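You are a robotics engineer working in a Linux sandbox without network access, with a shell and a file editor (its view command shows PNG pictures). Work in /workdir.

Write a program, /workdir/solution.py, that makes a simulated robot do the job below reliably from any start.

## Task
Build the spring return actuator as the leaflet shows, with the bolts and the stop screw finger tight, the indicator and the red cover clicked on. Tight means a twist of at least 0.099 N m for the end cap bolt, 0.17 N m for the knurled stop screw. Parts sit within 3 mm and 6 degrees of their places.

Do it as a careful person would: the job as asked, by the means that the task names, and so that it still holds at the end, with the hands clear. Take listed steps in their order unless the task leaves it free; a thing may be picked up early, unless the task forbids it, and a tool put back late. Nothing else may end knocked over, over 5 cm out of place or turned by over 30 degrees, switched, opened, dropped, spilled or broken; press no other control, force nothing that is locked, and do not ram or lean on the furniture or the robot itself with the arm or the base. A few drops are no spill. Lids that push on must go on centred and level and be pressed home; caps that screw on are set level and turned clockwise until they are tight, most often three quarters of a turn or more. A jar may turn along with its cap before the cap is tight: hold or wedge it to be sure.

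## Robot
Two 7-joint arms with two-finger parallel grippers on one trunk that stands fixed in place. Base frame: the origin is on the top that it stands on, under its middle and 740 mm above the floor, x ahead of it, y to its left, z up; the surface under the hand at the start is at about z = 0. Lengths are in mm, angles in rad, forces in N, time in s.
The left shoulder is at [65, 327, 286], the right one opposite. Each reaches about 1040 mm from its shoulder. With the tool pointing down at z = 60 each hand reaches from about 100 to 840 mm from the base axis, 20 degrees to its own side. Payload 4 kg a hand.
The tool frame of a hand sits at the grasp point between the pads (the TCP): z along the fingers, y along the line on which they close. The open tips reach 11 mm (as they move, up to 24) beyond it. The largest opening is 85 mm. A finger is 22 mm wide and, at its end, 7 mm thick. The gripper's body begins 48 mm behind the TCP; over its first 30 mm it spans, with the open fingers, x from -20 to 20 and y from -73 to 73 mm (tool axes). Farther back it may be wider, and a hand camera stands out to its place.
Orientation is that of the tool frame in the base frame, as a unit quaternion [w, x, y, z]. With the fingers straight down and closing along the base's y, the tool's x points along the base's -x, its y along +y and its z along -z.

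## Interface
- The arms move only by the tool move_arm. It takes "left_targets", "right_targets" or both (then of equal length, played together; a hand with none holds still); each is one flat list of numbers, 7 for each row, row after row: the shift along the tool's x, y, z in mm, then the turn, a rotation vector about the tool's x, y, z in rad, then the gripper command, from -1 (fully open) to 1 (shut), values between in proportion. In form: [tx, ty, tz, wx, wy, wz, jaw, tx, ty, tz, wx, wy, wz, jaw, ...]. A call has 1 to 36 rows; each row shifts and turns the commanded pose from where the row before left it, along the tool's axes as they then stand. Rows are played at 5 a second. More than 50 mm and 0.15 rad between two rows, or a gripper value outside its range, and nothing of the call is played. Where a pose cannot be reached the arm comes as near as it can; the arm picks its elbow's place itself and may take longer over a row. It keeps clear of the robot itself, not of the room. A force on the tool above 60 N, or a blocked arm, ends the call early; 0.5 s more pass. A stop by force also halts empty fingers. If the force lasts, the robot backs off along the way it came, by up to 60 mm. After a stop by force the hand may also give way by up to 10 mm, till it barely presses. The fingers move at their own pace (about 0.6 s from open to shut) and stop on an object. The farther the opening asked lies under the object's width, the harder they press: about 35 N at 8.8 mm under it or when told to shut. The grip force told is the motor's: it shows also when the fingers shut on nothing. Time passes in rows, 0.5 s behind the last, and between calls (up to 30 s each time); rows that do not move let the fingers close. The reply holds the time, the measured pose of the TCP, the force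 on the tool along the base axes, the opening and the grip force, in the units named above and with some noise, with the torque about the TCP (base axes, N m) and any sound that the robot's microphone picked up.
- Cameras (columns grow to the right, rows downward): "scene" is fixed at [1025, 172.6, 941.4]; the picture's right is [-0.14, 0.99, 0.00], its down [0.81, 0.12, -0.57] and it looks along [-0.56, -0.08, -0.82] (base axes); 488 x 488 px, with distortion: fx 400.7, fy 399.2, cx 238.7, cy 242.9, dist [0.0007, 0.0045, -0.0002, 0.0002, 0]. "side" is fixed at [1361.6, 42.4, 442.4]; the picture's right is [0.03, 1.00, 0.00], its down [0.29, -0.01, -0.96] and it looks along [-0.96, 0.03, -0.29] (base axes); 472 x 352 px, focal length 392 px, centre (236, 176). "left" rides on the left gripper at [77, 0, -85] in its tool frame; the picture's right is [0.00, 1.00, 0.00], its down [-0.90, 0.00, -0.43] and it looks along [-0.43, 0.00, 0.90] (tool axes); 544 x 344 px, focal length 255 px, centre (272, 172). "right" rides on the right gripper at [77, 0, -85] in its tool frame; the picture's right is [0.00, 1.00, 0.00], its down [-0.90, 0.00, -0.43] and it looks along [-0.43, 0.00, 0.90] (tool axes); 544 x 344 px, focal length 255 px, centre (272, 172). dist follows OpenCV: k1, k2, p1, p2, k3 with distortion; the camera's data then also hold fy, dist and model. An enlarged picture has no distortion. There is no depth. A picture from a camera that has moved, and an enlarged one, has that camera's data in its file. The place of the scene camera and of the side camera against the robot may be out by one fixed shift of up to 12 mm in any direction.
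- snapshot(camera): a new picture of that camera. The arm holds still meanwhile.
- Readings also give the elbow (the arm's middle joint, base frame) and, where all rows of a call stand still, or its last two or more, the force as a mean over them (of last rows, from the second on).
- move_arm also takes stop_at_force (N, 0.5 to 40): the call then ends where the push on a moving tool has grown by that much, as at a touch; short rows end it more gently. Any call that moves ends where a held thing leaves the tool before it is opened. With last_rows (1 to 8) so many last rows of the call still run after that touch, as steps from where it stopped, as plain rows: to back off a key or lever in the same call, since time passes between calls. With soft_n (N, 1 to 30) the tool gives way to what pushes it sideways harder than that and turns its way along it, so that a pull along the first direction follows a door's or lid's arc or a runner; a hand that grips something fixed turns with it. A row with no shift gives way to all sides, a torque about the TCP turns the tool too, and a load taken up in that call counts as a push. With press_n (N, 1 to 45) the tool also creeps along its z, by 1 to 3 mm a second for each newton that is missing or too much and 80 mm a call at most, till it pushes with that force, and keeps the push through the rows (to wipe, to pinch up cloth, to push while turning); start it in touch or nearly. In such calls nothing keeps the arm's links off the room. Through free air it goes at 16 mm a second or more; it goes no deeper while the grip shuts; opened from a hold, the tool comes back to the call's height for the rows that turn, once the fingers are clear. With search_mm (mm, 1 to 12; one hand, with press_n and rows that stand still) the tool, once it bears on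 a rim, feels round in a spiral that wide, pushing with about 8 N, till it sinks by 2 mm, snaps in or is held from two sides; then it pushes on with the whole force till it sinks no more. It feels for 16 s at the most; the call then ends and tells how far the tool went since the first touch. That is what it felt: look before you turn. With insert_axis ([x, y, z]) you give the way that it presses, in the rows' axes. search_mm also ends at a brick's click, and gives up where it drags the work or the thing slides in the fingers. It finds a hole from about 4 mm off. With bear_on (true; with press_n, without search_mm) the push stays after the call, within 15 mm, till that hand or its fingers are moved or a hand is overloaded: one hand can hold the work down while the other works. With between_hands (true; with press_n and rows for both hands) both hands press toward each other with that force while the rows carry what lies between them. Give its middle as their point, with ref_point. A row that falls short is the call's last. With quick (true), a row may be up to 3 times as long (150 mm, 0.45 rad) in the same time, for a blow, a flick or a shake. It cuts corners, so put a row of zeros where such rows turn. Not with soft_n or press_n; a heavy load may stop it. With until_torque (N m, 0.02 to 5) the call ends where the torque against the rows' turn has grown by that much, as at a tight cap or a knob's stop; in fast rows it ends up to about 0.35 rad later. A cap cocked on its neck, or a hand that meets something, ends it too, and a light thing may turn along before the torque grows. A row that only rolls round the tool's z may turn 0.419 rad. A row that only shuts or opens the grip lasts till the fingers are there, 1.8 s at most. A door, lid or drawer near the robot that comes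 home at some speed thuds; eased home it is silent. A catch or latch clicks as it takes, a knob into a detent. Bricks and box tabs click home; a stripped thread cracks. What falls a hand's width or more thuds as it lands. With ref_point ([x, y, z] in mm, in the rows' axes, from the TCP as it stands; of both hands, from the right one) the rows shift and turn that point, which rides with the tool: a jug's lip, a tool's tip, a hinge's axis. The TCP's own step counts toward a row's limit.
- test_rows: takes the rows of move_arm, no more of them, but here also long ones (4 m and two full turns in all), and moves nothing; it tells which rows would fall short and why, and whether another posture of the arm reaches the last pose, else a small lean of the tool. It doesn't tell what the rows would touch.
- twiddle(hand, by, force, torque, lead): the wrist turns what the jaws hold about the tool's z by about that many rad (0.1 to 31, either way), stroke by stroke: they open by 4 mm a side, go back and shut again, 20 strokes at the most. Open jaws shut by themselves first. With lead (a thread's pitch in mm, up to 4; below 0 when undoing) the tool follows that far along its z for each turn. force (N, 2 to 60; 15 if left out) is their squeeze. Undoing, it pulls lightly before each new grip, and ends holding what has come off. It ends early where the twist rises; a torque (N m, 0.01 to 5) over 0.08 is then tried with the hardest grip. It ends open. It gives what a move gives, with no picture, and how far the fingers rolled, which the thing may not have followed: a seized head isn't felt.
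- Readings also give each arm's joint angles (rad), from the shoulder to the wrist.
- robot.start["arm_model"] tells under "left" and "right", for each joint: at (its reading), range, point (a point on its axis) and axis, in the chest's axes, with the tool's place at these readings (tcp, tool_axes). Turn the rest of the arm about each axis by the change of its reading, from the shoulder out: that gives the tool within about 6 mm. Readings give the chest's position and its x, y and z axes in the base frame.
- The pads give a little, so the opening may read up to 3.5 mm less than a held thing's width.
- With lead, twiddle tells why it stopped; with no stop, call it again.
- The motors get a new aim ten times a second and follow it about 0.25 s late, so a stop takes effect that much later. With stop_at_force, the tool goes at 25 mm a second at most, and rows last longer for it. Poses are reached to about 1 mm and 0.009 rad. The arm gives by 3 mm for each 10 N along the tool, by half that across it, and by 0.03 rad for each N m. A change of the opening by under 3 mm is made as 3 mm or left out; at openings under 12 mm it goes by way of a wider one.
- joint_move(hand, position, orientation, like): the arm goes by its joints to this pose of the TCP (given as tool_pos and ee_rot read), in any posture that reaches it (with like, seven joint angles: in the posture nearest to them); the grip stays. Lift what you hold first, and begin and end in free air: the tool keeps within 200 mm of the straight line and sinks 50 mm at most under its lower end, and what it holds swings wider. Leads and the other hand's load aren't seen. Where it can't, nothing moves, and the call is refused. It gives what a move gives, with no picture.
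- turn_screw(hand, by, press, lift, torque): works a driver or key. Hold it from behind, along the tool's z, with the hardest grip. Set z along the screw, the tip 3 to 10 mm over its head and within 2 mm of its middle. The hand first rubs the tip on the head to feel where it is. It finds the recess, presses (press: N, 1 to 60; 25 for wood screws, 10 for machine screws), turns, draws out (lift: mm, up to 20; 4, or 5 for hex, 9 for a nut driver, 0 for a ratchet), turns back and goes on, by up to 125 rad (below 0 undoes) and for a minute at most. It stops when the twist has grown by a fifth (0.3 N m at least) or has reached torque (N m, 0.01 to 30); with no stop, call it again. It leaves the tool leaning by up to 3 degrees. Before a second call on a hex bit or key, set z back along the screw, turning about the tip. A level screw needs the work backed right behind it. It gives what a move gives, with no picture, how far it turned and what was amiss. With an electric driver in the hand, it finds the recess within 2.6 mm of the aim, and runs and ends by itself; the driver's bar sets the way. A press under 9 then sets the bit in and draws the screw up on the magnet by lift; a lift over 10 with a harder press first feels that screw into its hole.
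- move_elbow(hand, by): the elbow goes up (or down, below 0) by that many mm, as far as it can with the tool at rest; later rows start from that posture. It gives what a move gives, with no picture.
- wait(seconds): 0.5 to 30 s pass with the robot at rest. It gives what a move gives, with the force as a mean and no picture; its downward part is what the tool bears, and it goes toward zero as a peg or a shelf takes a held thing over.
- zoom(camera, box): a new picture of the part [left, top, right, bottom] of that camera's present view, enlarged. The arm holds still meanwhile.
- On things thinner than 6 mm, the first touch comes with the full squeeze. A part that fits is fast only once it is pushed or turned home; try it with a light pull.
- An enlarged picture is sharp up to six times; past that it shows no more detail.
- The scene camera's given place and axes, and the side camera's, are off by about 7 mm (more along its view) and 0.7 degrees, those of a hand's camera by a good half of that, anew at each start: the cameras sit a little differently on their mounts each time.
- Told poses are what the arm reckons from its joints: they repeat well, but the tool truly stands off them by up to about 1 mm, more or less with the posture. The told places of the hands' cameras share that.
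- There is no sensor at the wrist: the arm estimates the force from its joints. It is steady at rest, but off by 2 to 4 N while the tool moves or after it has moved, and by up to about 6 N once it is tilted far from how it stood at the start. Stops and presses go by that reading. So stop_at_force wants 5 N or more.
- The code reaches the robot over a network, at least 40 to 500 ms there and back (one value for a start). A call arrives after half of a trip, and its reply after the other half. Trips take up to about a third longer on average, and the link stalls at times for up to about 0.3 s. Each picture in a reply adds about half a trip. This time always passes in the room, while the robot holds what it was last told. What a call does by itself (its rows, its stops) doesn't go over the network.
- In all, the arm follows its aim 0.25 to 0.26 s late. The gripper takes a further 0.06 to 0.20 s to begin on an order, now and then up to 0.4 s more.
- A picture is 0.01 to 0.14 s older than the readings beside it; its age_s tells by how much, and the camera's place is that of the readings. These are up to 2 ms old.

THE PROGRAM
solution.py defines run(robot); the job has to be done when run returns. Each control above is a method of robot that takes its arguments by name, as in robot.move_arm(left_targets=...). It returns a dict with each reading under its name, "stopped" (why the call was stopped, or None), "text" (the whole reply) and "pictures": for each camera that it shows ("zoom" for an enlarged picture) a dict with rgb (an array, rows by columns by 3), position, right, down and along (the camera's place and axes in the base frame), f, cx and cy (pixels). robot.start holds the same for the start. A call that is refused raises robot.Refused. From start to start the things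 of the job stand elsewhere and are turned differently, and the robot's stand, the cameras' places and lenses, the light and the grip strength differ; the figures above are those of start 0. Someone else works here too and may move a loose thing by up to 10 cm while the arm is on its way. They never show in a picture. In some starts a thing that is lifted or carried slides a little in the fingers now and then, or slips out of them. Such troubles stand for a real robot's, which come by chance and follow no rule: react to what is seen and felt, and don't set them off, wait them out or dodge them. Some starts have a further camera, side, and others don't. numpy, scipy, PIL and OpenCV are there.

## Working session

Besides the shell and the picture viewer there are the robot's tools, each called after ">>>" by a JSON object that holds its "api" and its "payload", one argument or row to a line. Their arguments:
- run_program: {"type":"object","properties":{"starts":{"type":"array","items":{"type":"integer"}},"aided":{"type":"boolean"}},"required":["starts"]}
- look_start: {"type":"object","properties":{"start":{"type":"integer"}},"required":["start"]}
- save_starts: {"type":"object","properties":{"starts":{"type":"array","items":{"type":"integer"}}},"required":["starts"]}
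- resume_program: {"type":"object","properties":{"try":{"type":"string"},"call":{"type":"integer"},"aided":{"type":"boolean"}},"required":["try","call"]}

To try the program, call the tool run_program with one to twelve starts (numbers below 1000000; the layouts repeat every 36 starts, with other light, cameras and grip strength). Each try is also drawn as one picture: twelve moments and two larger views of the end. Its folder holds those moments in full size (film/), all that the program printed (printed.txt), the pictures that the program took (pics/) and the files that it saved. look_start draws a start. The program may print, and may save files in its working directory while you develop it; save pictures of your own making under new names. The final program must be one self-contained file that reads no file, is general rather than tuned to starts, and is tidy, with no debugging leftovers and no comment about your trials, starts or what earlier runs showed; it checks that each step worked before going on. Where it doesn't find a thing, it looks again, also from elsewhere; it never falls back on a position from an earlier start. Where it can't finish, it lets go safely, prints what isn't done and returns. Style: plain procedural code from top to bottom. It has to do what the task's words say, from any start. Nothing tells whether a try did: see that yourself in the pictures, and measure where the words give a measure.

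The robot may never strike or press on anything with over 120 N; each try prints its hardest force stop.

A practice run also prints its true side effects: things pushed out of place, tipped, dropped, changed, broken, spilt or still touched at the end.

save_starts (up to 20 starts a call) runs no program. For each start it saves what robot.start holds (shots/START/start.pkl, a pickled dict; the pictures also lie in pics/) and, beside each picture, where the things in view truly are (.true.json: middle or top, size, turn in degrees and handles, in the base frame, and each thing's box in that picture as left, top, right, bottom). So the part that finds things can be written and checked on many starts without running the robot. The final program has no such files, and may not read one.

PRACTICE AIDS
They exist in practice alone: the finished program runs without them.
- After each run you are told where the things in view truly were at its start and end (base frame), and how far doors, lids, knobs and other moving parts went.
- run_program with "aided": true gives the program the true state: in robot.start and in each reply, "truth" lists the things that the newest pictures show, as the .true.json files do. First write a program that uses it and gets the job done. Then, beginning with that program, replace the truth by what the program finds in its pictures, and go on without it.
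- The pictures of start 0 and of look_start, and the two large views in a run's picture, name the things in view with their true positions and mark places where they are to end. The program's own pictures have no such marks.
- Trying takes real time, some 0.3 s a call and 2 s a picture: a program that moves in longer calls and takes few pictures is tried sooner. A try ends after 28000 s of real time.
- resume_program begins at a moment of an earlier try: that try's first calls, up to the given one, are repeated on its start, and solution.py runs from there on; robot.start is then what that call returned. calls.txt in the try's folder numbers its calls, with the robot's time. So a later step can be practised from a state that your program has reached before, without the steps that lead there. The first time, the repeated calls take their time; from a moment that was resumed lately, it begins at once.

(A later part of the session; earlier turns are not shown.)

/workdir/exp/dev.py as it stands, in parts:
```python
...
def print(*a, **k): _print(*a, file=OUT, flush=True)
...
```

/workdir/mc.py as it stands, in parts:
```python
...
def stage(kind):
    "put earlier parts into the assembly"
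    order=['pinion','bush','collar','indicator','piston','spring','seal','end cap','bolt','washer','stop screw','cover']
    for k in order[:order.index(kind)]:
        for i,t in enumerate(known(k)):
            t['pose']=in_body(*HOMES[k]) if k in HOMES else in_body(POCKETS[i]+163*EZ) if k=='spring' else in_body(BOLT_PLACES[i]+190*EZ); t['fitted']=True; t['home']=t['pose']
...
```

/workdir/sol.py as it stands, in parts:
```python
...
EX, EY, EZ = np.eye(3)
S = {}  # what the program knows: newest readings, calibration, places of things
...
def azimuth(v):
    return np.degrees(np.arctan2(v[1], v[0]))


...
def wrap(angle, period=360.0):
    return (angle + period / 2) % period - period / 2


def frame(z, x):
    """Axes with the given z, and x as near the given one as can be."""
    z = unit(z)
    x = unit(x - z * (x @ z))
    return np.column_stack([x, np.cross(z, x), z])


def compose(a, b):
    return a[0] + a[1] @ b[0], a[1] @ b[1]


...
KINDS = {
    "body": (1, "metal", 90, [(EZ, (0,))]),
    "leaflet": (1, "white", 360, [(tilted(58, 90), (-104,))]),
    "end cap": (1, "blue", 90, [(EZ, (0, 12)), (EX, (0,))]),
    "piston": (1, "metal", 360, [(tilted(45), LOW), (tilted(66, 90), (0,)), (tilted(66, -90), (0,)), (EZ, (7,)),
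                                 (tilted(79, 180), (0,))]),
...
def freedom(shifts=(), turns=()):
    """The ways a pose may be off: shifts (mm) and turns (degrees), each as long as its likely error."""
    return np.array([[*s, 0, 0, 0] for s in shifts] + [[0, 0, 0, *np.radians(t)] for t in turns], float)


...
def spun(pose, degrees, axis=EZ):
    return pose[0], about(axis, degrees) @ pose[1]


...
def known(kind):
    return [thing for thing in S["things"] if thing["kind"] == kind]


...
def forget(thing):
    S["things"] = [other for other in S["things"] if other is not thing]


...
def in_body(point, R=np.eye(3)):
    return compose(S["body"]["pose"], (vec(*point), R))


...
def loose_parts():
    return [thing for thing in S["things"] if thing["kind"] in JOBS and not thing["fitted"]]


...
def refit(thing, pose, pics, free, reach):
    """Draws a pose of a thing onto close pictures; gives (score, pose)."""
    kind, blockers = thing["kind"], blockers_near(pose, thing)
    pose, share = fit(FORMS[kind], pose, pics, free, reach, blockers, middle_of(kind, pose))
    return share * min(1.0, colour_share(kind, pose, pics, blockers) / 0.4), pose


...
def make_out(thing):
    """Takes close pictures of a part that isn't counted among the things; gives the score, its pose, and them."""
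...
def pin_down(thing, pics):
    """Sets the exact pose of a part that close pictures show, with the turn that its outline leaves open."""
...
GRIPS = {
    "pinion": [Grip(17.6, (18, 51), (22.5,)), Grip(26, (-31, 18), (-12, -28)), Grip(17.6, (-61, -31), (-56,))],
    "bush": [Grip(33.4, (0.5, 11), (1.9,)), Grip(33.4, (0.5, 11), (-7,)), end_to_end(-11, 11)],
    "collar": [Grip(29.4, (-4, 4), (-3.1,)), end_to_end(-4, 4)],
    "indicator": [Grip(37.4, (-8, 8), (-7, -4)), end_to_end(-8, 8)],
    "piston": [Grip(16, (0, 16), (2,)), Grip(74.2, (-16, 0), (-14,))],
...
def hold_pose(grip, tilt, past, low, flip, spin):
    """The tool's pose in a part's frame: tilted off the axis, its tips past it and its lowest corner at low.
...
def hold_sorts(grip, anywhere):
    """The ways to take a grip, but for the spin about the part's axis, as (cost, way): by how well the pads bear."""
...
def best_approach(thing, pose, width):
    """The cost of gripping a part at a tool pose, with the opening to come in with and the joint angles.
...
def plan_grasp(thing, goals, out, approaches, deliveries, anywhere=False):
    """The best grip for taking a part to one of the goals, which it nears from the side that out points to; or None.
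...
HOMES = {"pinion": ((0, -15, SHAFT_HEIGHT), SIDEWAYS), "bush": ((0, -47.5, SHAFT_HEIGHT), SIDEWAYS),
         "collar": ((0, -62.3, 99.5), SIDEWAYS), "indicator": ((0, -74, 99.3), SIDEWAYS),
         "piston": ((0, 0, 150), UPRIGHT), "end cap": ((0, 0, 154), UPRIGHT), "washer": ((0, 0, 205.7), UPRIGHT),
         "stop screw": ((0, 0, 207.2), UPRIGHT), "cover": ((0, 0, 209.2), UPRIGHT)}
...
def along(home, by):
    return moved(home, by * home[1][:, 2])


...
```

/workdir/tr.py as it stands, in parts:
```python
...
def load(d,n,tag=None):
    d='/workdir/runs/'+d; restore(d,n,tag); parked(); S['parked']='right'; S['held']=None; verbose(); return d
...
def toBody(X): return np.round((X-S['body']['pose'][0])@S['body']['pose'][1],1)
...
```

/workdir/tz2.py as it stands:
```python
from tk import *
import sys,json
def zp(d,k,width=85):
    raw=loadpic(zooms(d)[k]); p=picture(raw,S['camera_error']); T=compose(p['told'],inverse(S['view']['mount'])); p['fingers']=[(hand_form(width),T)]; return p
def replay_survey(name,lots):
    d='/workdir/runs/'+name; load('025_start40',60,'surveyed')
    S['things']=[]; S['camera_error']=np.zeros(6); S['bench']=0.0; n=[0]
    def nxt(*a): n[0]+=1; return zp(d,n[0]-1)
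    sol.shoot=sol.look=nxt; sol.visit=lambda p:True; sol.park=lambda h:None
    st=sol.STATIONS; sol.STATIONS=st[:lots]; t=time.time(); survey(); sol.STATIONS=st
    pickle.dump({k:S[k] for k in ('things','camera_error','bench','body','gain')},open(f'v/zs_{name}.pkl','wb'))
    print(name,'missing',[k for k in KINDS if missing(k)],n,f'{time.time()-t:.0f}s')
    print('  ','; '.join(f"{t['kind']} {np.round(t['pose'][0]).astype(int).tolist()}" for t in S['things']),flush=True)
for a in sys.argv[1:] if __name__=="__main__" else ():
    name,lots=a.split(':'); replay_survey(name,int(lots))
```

View /workdir/v/a.png

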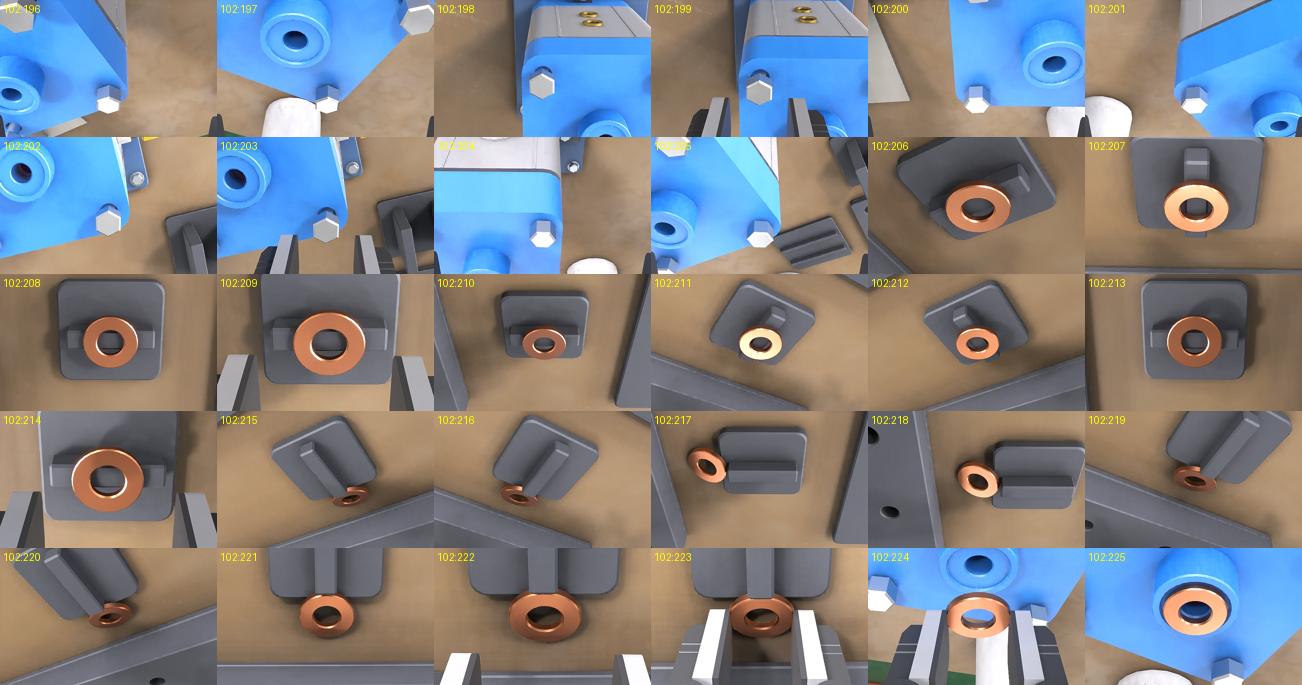

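```bash
cd /workdir; export OMP_NUM_THREADS=1; python3 tz2.py 032_start102:1 >/dev/null & python3 tz2.py 030_start99:1 > /dev/null; wait; python3 - <<'E'
from tk import *
import glob
for f in sorted(glob.glob('v/zs_*.pkl')):
    D=pickle.load(open(f,'rb')); b=azimuth(D['body']['pose'][1][:,0])
    print(f[5:-4],{t['kind']:round(float(wrap(azimuth(t['pose'][1][:,0])-b,180))) for t in D['things'] if KINDS.get(t['kind'],(0,0))[1]=='dark'})
E
sed -n 1,204p src/50_find.py
```

```text
022_start1 {'tray': 0, 'rack': 0, 'spring plate': 0, 'seal plate': 90, 'piston holder': 0, 'washer stand': 1}
026_start20 {'tray': 0, 'rack': 0, 'spring plate': 0, 'seal plate': 90, 'piston holder': 0, 'washer stand': 0}
026_start24 {'tray': 0, 'rack': 0, 'spring plate': 0, 'seal plate': 0, 'piston holder': 0, 'washer stand': 2}
026_start28 {'tray': 0, 'rack': 0, 'spring plate': 0, 'seal plate': 0, 'piston holder': 0, 'washer stand': 0}
027_start30 {'tray': 0, 'rack': 0, 'spring plate': 0, 'seal plate': 0, 'piston holder': 0, 'washer stand': 0}
030_start101 {'tray': 0, 'rack': 0, 'spring plate': 0, 'seal plate': 90, 'piston holder': 0, 'washer stand': 0}
030_start96 {'tray': 0, 'rack': 0, 'spring plate': 0, 'seal plate': 90, 'piston holder': 0, 'washer stand': 1}
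030_start99 {'tray': 0, 'rack': 0, 'spring plate': 0, 'seal plate': 90, 'piston holder': 0, 'washer stand': 0}
032_start102 {'tray': 0, 'rack': 0, 'spring plate': 0, 'seal plate': 0, 'piston holder': 0, 'washer stand': 1}
032_start111 {'tray': 0, 'rack': 0, 'spring plate': 0, 'seal plate': 90, 'piston holder': 0, 'washer stand': -89}


# ---------------------------------------------------------------- finding things

CELL = 2.0  # mm to a cell of the bench's maps
WHOLE_BENCH = vec(-80, -420), vec(900, 640)
GREYS = ("dark", "metal", "white")


def standing(things):
    """The things that can hide others: all but the flat holders."""
    return [thing for thing in things if thing["kind"] == "foot" or KINDS[thing["kind"]][1] != "dark"]


def middle_of(kind, pose):
    return pose[0] + pose[1] @ FORMS[kind]["middle"]


def colour_maps(colour, pics, region, floor):
    """Gives a function for the map, at a height, of how far the pictures agree on a colour nothing known explains."""
    layers, size = [], tuple(np.ceil((region[1] - region[0]) / CELL).astype(int).tolist())
    for pic in pics:
        alike, unlike = [*pic["fingers"], *POSTS], []
        for thing in standing(S["things"]):
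            own = KINDS.get(thing["kind"], (0, "metal"))[1]
            same = own == colour or (own in GREYS and colour in GREYS) or thing["kind"] in ("body", "leaflet")
            if middle_of(thing["kind"], thing["pose"])[2] > floor - 1:
                (alike if same else unlike).append((FORMS[thing["kind"]], thing["pose"]))
        free = 1 - silhouette(pic, alike)
        like = likeness(cv2.GaussianBlur(pic["rgb"], (0, 0), 0.8), colour) * free
        layers.append(np.dstack([like, np.maximum(free * (1 - silhouette(pic, unlike)), like)]))

    @functools.lru_cache(48)
    def level(z):
        total = np.zeros((size[1], size[0], 2), np.float32)
        for pic, layer in zip(pics, layers):
            K = np.array([[pic["f"], 0, pic["centre"][0]], [0, pic["f"], pic["centre"][1]], [0, 0, 1]])
            H = K @ pic["axes"].T @ np.column_stack([CELL * EX, CELL * EY, vec(*region[0], z) - pic["at"]])
            warped = cv2.warpPerspective(layer, H, size, flags=cv2.INTER_LINEAR | cv2.WARP_INVERSE_MAP)
            depth = H[2, 0] * np.arange(size[0]) + H[2, 1] * np.arange(size[1])[:, None] + H[2, 2]
            total += warped * (depth > 0)[..., None]
        return (total[..., 0] + 0.1) / (total[..., 1] + 0.3)

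    return level


def resting_poses(kind, up, lift):
    """The poses, over the bench's origin, of a thing that rests with a given side up, turned every way."""
    form, period = FORMS[kind], KINDS[kind][2]
    R = frame(up, EX + 0.01 * EY if abs(up[2]) > 0.99 else EZ).T
    z = S["bench"] + lift - (form["corners"] @ up).min()
    span, step = period if abs(up[2]) > 0.99 else 360, 15 if form["size"] < 100 else 5
    return [(z * EZ, about(EZ, yaw) @ R) for yaw in range(0, max(span, 1), step)]


def halo(form, R):
    """Points round a thing, level with its core, at which its colour has ended."""
    if len(form["halo"]):
        return form["halo"]
    outward = np.concatenate([circle(r, 12) for r in (8, 12, 16, 21)]) @ R
    X = (form["core"][:, None] + outward).reshape(-1, 3)
    X = X[np.abs(distance(form, (np.zeros(3), np.eye(3)), X) - 7) < 2]
    return X[np.argsort(np.arctan2(*(X @ R.T).T[:2]))][np.linspace(0, len(X) - 1, 16).astype(int)]


def any_way_up(kind, step):
    """Upward directions, in a part's own frame, that cover every way in which it may lean."""
    spins = {"piston": (0, 90, 180, 270), "end cap": (0, 45)}.get(kind, (0,))
    return [tilted(tilt, spin) for tilt in range(0, 91 if kind in TWO_WAY else 181, step)
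            for spin in (spins if tilt % 180 else (0,))]


def votes(kind, pics, region, wanted, floor, ways):
    """The likeliest poses of a kind of thing by its colour alone, a few for each way (up, lift) in which it may lie."""
    form, level, found = FORMS[kind], colour_maps(KINDS[kind][1], pics, region, floor), []
    pad = int(form["size"] / CELL) + 15
    for up, lift in ways:
        poses, padded, best, which = resting_poses(kind, up, lift), {}, np.float32(-1), 0
        core, rim = form["core"], halo(form, poses[0][1])
        marks, weights = np.concatenate([core, rim]), [1 / len(core)] * len(core) + [-0.9 / len(rim)] * len(rim)
        for k, pose in enumerate(poses):
            vote = 0
            for (x, y, z), weight in zip(marks @ pose[1].T + pose[0], weights):
                z, column, row = 3 * round(z / 3), pad + round(x / CELL), pad + round(y / CELL)
                if z not in padded:
                    padded[z] = np.pad(level(z) - 1 / 3, pad)
                vote = vote + weight * padded[z][row:row - 2 * pad, column:column - 2 * pad]
            best, which = np.maximum(best, vote), np.where(vote > best, k, which)
        smooth = cv2.GaussianBlur(best, (0, 0), 1.5)
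        rows, columns = np.nonzero((smooth == ndimage.maximum_filter(smooth, 9)) & (best > 0.08))
        peaks = [(smooth[y, x], moved(poses[which[y, x]], vec(*region[0], 0) + CELL * vec(x, y, 0)))
                 for y, x in zip(rows, columns)]
        peaks = (peak for peak in sorted(peaks, key=lambda peak: -peak[0]) if not overlaps(kind, peak[1]))
        found += itertools.islice(peaks, wanted)
    return found


def in_sight(kind, pose, pic, blockers):
    """Which of a thing's core points a picture shows, and where."""
    X = FORMS[kind]["core"] @ pose[1].T + pose[0]
    uv = project(pic, X)
    seen = inside(pic, uv, 2)
    for form, other in [*pic["fingers"], *blockers] if seen.any() else ():
        seen &= ~hidden(form, other, X, pic["at"])
    return seen, uv


def colour_share(kind, pose, pics, blockers):
    """How much of a thing at this pose has its colour in the pictures."""
    likes = []
    for pic in pics:
        seen, uv = in_sight(kind, pose, pic, blockers)
        likes += list(likeness(sample(pic["rgb"], uv), KINDS[kind][1])[seen])
    return float(np.mean(likes)) if likes else 0.0


def blockers_near(pose, *left_out):
    """The shapes that may hide a part of a thing at this pose; the body is sunk a little, as its bore lies open."""
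    return [(FORMS[thing["kind"]], moved(thing["pose"], -3 * EZ * (thing["kind"] == "body")))
            for thing in S["things"] if all(thing is not out for out in left_out)
            and np.linalg.norm(thing["pose"][0] - pose[0]) < 2 * FORMS[thing["kind"]]["size"] + 60]


def spun(pose, degrees, axis=EZ):
    return pose[0], about(axis, degrees) @ pose[1]


def overlaps(kind, pose):
    """Whether a thing at this pose would stand where a known one does."""
    X = FORMS[kind]["core"] @ pose[1].T + pose[0]
    if KINDS[kind][1] == "dark":
        X[:, 2] = S["bench"] + 2
    skin = FORMS[kind]["skin"] @ pose[1].T + pose[0]
    return (any((distance(FORMS[thing["kind"]], thing["pose"], X) < -0.5).mean() > 0.2 for thing in S["things"])
            or any((distance(FORMS[kind], twin["pose"], skin) < -1).mean() > 0.08 for twin in known(kind)))


def hovers(kind, pose, *left_out):
    """How far a thing at this pose is from anything that could bear it."""
    X = np.concatenate([FORMS[kind]["skin"], FORMS[kind]["corners"]]) @ pose[1].T + pose[0]
    return gaps(X, np.zeros(len(X)), others(*left_out)).min()


def core_of(kind, pose):
    return pose[0] + pose[1] @ FORMS[kind]["core"].mean(0)


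def turned_about(kind, pose):
    """A rough pose turned about the upright, as far as its turn is in doubt."""
    span = max(KINDS[kind][2], 1) if abs(pose[1][2, 2]) > 0.99 else 360
    step = min(15, 280 / np.linalg.norm((FORMS[kind]["skin"] @ pose[1].T)[:, :2], axis=1).max())
    turns = np.arange(0, span, step) if span < 52 * step else (step * np.arange(-3, 4) + vec(0, 180)[:, None]).ravel()
    return [spun(pose, turn_by) for turn_by in turns]


def tumbled(kind, pose):
    """A rough pose turned every way about its coloured bulk, as far as the bench allows."""
    form = FORMS[kind]
    poses = [(core_of(kind, pose) - R @ form["core"].mean(0), R)
             for up in any_way_up(kind, 15) for _, R in resting_poses(kind, up, 0)]
    return [(place, R) for place, R in poses if place[2] + (form["corners"] @ R[2]).min() > S["bench"] - 8] or [pose]


def examine(kind, pose, pics, any_way=False):
    """Draws a rough pose onto the pictures, if need be turned any way up; gives (score, pose)."""
    form, blockers = FORMS[kind], blockers_near(pose)
    shown = [in_sight(kind, pose, pic, blockers)[0].mean() for pic in pics]
    order = sorted(range(len(pics)), key=lambda k: -shown[k] * pics[k]["f"] ** 0.2)
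    pics = [pics[k] for k in order[:6] if shown[k] > 0.2]
    if not pics or colour_share(kind, pose, pics, blockers) < 0.15:
        return 0.0, pose
    poses = (tumbled if any_way else turned_about)(kind, pose)
    rough = scan(form, poses, pics[:3], (EX, EY), 8.0 if any_way else 6.0, blockers, 80)
    loose = 5 if any_way or kind == "piston" else 0.3
    free = freedom([3 * EX, 3 * EY, (3 if loose > 1 or kind == "body" else 0.3) * EZ], [loose * EX, loose * EY, 4 * EZ])
    found = []
    for _, pose in rough[:8 if any_way else 2]:
        pose, share = fit(form, pose, pics, free, 4.0 if any_way else 2.5, blockers)
        share *= min(1.0, colour_share(kind, pose, pics, blockers) / 0.5)
        found.append((share * (0.6 if kind != "piston" and hovers(kind, pose) > 3 else 1) - 0.04 * any_way, pose))
    return best_of(found)


def sightings(kind, pics, region, wanted, floor, astray):
    """Where the pictures may show a kind of thing, as (score, pose, vote); a part that is astray may lie any way up.

    With a floor it is looked for at that height, on top of the assembly.
    """
    ways = [(up, lift) for up, lifts in KINDS[kind][3] for lift in ((floor,) if floor else lifts)]
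    seen = [(*examine(kind, pose, pics), vote) for vote, pose in votes(kind, pics, region, wanted, floor, ways)]
    if astray:
        ways, tried = [(up, floor + lift) for up in any_way_up(kind, 30) for lift in (0, 7, 14, 21, 30, 42)], []
        for vote, pose in sorted(votes(kind, pics, region, wanted, floor, ways), key=lambda entry: -entry[0]):
            if len(tried) < 3 and all(np.linalg.norm(core_of(kind, pose) - other) > 10 * wanted for other in tried):
                tried.append(core_of(kind, pose))
                seen.append((*examine(kind, pose, pics, any_way=True), vote))
    return seen


def detect(kind, pics, wanted, region=WHOLE_BENCH, floor=0, astray=False):
    """Adds to the known things up to so many of a kind that the pictures show; gives those.

    Places at which a close look has shown no such thing count for less.
    """
```

```bash
cd /workdir; export OMP_NUM_THREADS=1; (python3 tz2.py 032_start111:1 >/dev/null &) ; cat > ty8.py <<'E'
from tz2 import *
name=sys.argv[1]; ks=[int(k) for k in sys.argv[2:]]
d='/workdir/runs/'+name; load('025_start40',60,'surveyed'); S.update(pickle.load(open(f'v/zs_{name}.pkl','rb'))); S['body']=known('body')[0]; stage('washer')
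th=known('washer')[0]; th['astray']=False; sol.note=lambda *a:None; st=known('washer stand')[0]
print('survey',toBody(th['pose'][0]),'stand',toBody(st['pose'][0]),[(t['kind'],toBody(t['pose'][0])) for t in loose_parts()])
P=[zp(d,k) for k in ks]; it=iter(P); sol.close_pictures=lambda *a:it
forget(th); score,pose,pics=make_out(th); th['pose']=pose; S['things'].append(th); pin_down(th,pics); print(toBody(th['pose'][0]),th['sunk'],th['score'])
home=in_body(*HOMES['washer']); goals=[along(spun(home,sp,EZ),3) for sp in range(0,360,15)]
A={}; D={}; g=plan_grasp(th,goals,EZ,A,D); print(g['way'],g['cost'],g['opening'])
for low in (-2.8,-1.2,-0.6):
    print(low,[(sp,round(float(best_approach(th,compose((th['pose'][0],frame(EZ,S['body']['pose'][1][:,0])),hold_pose(GRIPS['washer'][0],0,0,low,0,sp)),20.6)[0]),1)) for sp in range(0,360,30)])
print([(round(c,1),w[1:4]) for c,w in sorted(hold_sorts(GRIPS['washer'][0],False),key=lambda e:e[0])[:24:2]])
for turn_by in (0,90): print(turn_by,refit(st,spun(st['pose'],turn_by),P,freedom([EX,EY],[2*EZ]),1.5)[0])
E
python3 ty8.py 032_start102 206 207
```

```text
survey [199.9 -16.3  15.5] stand [198.9 -15.4  -0.1] [('cover', array([399.5,  -0.4,  -0. ])), ('washer', array([199.9, -16.3,  15.5])), ('stop screw', array([ 445.1, -184.6,   10.8]))]
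[199.5 -16.2  16. ] 0.0 0.9630681818181818
(0, 0, -2.8, 0, 270, 20.6) 1.1791160642820917 34.6
-2.8 [(0, inf), (30, inf), (60, inf), (90, 0.4), (120, inf), (150, inf), (180, inf), (210, inf), (240, inf), (270, 0.1), (300, inf), (330, inf)]
-1.2 [(0, 1.8), (30, 1.9), (60, 1.1), (90, 0.4), (120, 1.3), (150, 2.2), (180, 2.1), (210, 2.0), (240, 1.0), (270, 0.1), (300, 0.8), (330, 1.7)]
-0.6 [(0, 1.5), (30, 1.5), (60, 0.9), (90, 0.4), (120, 1.1), (150, 1.8), (180, 1.8), (210, 1.6), (240, 0.8), (270, 0.1), (300, 0.6), (330, 1.4)]
[(np.float64(0.0), (110, 0, -2.8)), (np.float64(0.0), (130, 0, -2.8)), (np.float64(0.0), (0, 0, -2.8)), (np.float64(0.0), (150, 0, -2.8)), (np.float64(0.0), (110, 2.5, -2.8)), (np.float64(0.0), (90, 2.5, -2.8)), (np.float64(0.0), (90, 5, -2.8)), (np.float64(0.0), (90, 8, -2.8)), (np.float64(0.0), (130, -2, -2.8)), (np.float64(0.0), (130, 2.5, -2.8)), (np.float64(0.0), (110, 5, -2.8)), (np.float64(0.1), (0, -2, -2.8))]
0 0.6352357796490616
90 0.29771858809646257
```

```bash
cd /workdir && ls && wc -l solution.py && diff <(cat keep_final_E.py) solution.py
```

```text
ana.py
bak
cal0.npy
cal0.py
drops.py
ed.py
exp
fake.py
keep_final_A.py
keep_final_B.py
keep_final_C.py
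keep_final_D.py
keep_final_E.py
lg.py
lib0.py
mc.py
mk.sh
mkdrop.py
mont.py
mv.py
mz.py
nt.sh
off.py
pics
res.py
runs
shots
sol.py
solution.py
sp.py
src
start0
t1.py
t2.py
t3.py
t4.py
t5.py
t6.py
t7.py
t8.py
t9.py
t_a.py
t_b.py
tab.py
tf.py
tk.py
tp.py
tq.py
tq10.py
tq11.py
tq2.py
tq3.py
tq4.py
tq5.py
tq6.py
tq7.py
tq8.py
tq9.py
tr.py
truth.py
ty1.py
ty2.py
ty3.py
ty4.py
ty5.py
ty6.py
ty7.py
ty8.py
tz.py
tz2.py
tz3.py
tz4.py
tz5.py
tz6.py
tz7.py
tz8.py
tz9.py
v
vw.py
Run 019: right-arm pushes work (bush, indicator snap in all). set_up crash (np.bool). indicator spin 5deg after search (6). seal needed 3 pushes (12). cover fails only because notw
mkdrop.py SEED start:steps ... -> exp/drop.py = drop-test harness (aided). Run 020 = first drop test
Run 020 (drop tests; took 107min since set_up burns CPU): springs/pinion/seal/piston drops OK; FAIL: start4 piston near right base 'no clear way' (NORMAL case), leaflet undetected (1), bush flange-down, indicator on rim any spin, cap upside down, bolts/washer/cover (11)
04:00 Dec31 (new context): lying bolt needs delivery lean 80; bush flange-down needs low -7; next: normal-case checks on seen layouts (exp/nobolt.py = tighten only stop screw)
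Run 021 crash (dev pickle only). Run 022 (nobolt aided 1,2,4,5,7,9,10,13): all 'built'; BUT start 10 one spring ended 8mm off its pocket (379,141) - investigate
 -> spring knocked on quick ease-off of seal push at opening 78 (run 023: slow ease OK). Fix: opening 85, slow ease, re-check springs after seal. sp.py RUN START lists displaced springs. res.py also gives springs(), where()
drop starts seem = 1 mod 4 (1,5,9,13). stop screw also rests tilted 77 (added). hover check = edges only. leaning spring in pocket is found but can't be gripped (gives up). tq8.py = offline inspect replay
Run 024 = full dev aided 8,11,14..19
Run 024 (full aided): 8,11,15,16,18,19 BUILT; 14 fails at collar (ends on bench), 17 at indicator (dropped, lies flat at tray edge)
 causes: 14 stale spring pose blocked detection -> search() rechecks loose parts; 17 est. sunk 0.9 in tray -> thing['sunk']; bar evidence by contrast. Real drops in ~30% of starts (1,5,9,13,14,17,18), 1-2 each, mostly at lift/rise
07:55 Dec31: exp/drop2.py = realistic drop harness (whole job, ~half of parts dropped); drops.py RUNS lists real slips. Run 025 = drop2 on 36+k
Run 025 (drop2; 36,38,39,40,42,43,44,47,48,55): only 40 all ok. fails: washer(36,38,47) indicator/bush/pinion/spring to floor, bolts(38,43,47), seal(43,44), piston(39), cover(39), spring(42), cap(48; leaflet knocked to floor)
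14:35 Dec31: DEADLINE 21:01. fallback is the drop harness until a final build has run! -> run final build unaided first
14:31 Run 026 = FINAL build A (keep_final_A.py, bak/src_A) unaided 20..29
2297 solution.py
1112c1112
<         tries = [moved(told, pic["axes"][:, 2] * depth) for depth in range(-12, 13, 2)]
---
>         tries = [moved(told, pic["axes"][:, 2] * depth) for depth in range(-26, 27, 2)]
1116c1116
<         if share > 0.75:
---
>         if share > 0.82:
1129c1129
<                  for depth in range(-20, 21, 4) for spin in range(-9, 10, 3)]
---
>                  for depth in range(-28, 29, 4) for spin in range(-9, 10, 3)]
1140c1140
<         errors = [x[:3] / 4, x[3:6] / 0.008, x[6:9] / 20]
---
>         errors = [x[:3] / (4, 4, 8), x[3:6] / 0.008, x[6:9] / 20]
```

```bash
cd /workdir && cat ty8.py && grep -n "washer" solution.py | head -60
```

```text
from tz2 import *
name=sys.argv[1]; ks=[int(k) for k in sys.argv[2:]]
d='/workdir/runs/'+name; load('025_start40',60,'surveyed'); S.update(pickle.load(open(f'v/zs_{name}.pkl','rb'))); S['body']=known('body')[0]; stage('washer')
th=known('washer')[0]; th['astray']=False; sol.note=lambda *a:None; st=known('washer stand')[0]
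print('survey',toBody(th['pose'][0]),'stand',toBody(st['pose'][0]),[(t['kind'],toBody(t['pose'][0])) for t in loose_parts()])
P=[zp(d,k) for k in ks]; it=iter(P); sol.close_pictures=lambda *a:it
forget(th); score,pose,pics=make_out(th); th['pose']=pose; S['things'].append(th); pin_down(th,pics); print(toBody(th['pose'][0]),th['sunk'],th['score'])
home=in_body(*HOMES['washer']); goals=[along(spun(home,sp,EZ),3) for sp in range(0,360,15)]
A={}; D={}; g=plan_grasp(th,goals,EZ,A,D); print(g['way'],g['cost'],g['opening'])
for low in (-2.8,-1.2,-0.6):
    print(low,[(sp,round(float(best_approach(th,compose((th['pose'][0],frame(EZ,S['body']['pose'][1][:,0])),hold_pose(GRIPS['washer'][0],0,0,low,0,sp)),20.6)[0]),1)) for sp in range(0,360,30)])
print([(round(c,1),w[1:4]) for c,w in sorted(hold_sorts(GRIPS['washer'][0],False),key=lambda e:e[0])[:24:2]])
for turn_by in (0,90): print(turn_by,refit(st,spun(st['pose'],turn_by),P,freedom([EX,EY],[2*EZ]),1.5)[0])
368:    "washer stand": holder(44, 44, 4, [((-4, -17, 0), (4, 17, 14), 0)]),
394:    "washer": shape([(-1.5, 1.5, 10.8)], [(0, 0, 1.5, 5.4, 1), (0, 0, -1.5, 5.4, -1)], core=circle(8, 10), bevel=0.3),
430:    "washer stand": (1, "dark", 180, [(EZ, (0,))]),
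438:    "washer": (1, "copper", 0, [(EZ, (14, 6, 0))]),
442:TWO_WAY = ("collar", "spring", "washer", "seal")  # the same from both ends
1509:    "washer": [Grip(20.6, (-1.5, 1.5), (-2.8, -1.2, -0.6))],
1520:        "washer": Job(3, 3, 0, 3, 0), "stop screw": Job(29, 9, 0, 2.5, 0), "cover": Job(11, 0, 0, 5, 0)}
1743:    """Brings the open fingers round a part, looking at it on the way; for a flat washer, down until they touch."""
1753:    lies_flat = thing["kind"] == "washer" and hand_gaps([pose], width, others(thing)).min() < 2.5
1940:         "piston": ((0, 0, 150), UPRIGHT), "end cap": ((0, 0, 154), UPRIGHT), "washer": ((0, 0, 205.7), UPRIGHT),
1951:DROPPED = {"spring": 3.0, "bolt": 7.9, "washer": 2.5, "stop screw": 11.0}
2262:STEPS = ("pinion", "bush", "collar", "indicator", "piston", "springs", "seal", "end cap", "bolts", "washer",
```

```bash
cd /workdir && ls runs | tail -15 && cat mz.py && cat tz7.py && cat tz9.py
```

```text
030_start96
030_start99
031_start96
032_start102
032_start103
032_start104
032_start105
032_start106
032_start107
032_start108
032_start109
032_start110
032_start111
032_start112
032_start137
"mz.py cols scale RUN:START:a-b[/step] (picture numbers, for runs without log)"
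from ana import *
import sys
from PIL import ImageDraw
cols,sc=int(sys.argv[1]),float(sys.argv[2]); ims=[]
for a in sys.argv[3:]:
    r,s,cs=a.split(':'); Z=zooms(f'/workdir/runs/{r}_start{s}')
    for c in cs.split(','):
        c,_,st=c.partition('/'); lo,_,hi=c.partition('-')
        for n in range(int(lo),min(int(hi or lo)+1,len(Z)),int(st or 1)):
            im=Image.open(Z[n]).convert('RGB').resize((int(544*sc),int(344*sc))); ImageDraw.Draw(im).text((3,3),f'{s}:{n}',fill=(255,255,0)); ims.append(im)
w,h=ims[0].size; W=Image.new('RGB',(w*cols,h*-(-len(ims)//cols)))
for k,im in enumerate(ims): W.paste(im,(w*(k%cols),h*(k//cols)))
W.save(fresh())
from tk import *
from PIL import Image, ImageDraw
load('025_start40',60,'surveyed'); rows=[]
for s in (102,103,104,105,106,107,108,109,110,112,137):
    d=f'/workdir/runs/032_start{s}'; Z=zooms(d)
    calls=[l.split() for l in open(d+'/calls.txt')]; z=-1; last_tw=None
    for c in calls:
        z+=c[3]=='zoom'
        if c[3]=='twiddle': last_tw=z
    def blue(k):
        a=np.asarray(Image.open(Z[k]).convert('RGB').resize((68,43)),float)[8:35,17:51]; return ((a[...,2]>1.5*a[...,0])).mean()
    def red(k):
        a=np.asarray(Image.open(Z[k]).convert('RGB').resize((68,43)),float); return ((a[...,0]>1.9*a[...,1])).mean()
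    # last picture of the springs before the cap is looked at
    cap=next(k for k in range(140,len(Z)) if blue(k)>0.45 and red(k-1)>0.05)
    rows.append((s,[last_tw+1,max(k for k in range(last_tw,len(Z)) if red(k)>0.04),len(Z)-1],Z))
W=Image.new('RGB',(6*300,6*190))
for i,(s,ks,Z) in enumerate(rows):
    for j,k in enumerate(ks):
        im=Image.open(Z[k]).convert('RGB').resize((300,190)); ImageDraw.Draw(im).text((3,3),f'{s}:{k}',fill='yellow'); W.paste(im,(300*(3*(i%2)+j),190*(i//2)))
W.save('v/c.png')
from tk import *
from PIL import Image, ImageDraw
W=Image.new('RGB',(6*300,4*190)); i=0
for s in (102,103,104,105,106,107,108,109,110,112,137):
    d=f'/workdir/runs/032_start{s}'; Z=zooms(d)
    def blue(k):
        a=np.asarray(Image.open(Z[k]).convert('RGB').resize((68,43)),float)[8:35,17:51]; return ((a[...,2]>1.5*a[...,0])).mean()
    def red(k):
        a=np.asarray(Image.open(Z[k]).convert('RGB').resize((68,43)),float); return ((a[...,0]>1.9*a[...,1])).mean()
    cap=next(k for k in range(130,len(Z)) if blue(k)>0.45 and red(k-1)>0.05)
    for k in (cap-14,cap-13):
        im=Image.open(Z[k]).convert('RGB').resize((300,190)); ImageDraw.Draw(im).text((3,3),f'{s}:{k}',fill='yellow'); W.paste(im,(300*(i%6),190*(i//6))); i+=1
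W.save('v/c.png')
```

```bash
cd /workdir && python3 mz.py 3 1.0 032:102:206,207,208,209,213,214 && ls -t v | head -3; grep -i -n "stand" runs/032_start102/*.txt | head; ls runs/032_start102; cat runs/032_start102/printed.txt
```

```text
a.png
zs_032_start111.pkl
zs_030_start99.pkl
calls.txt
film
film.png
pics
printed.txt
solution.py
Taking another way: it found no way there; nothing moved.
Taking another way: it found no way there; nothing moved.
Trying again: the fingers did not close on the washer.
Trying again: the fingers did not close on the washer.
The actuator is built.
```

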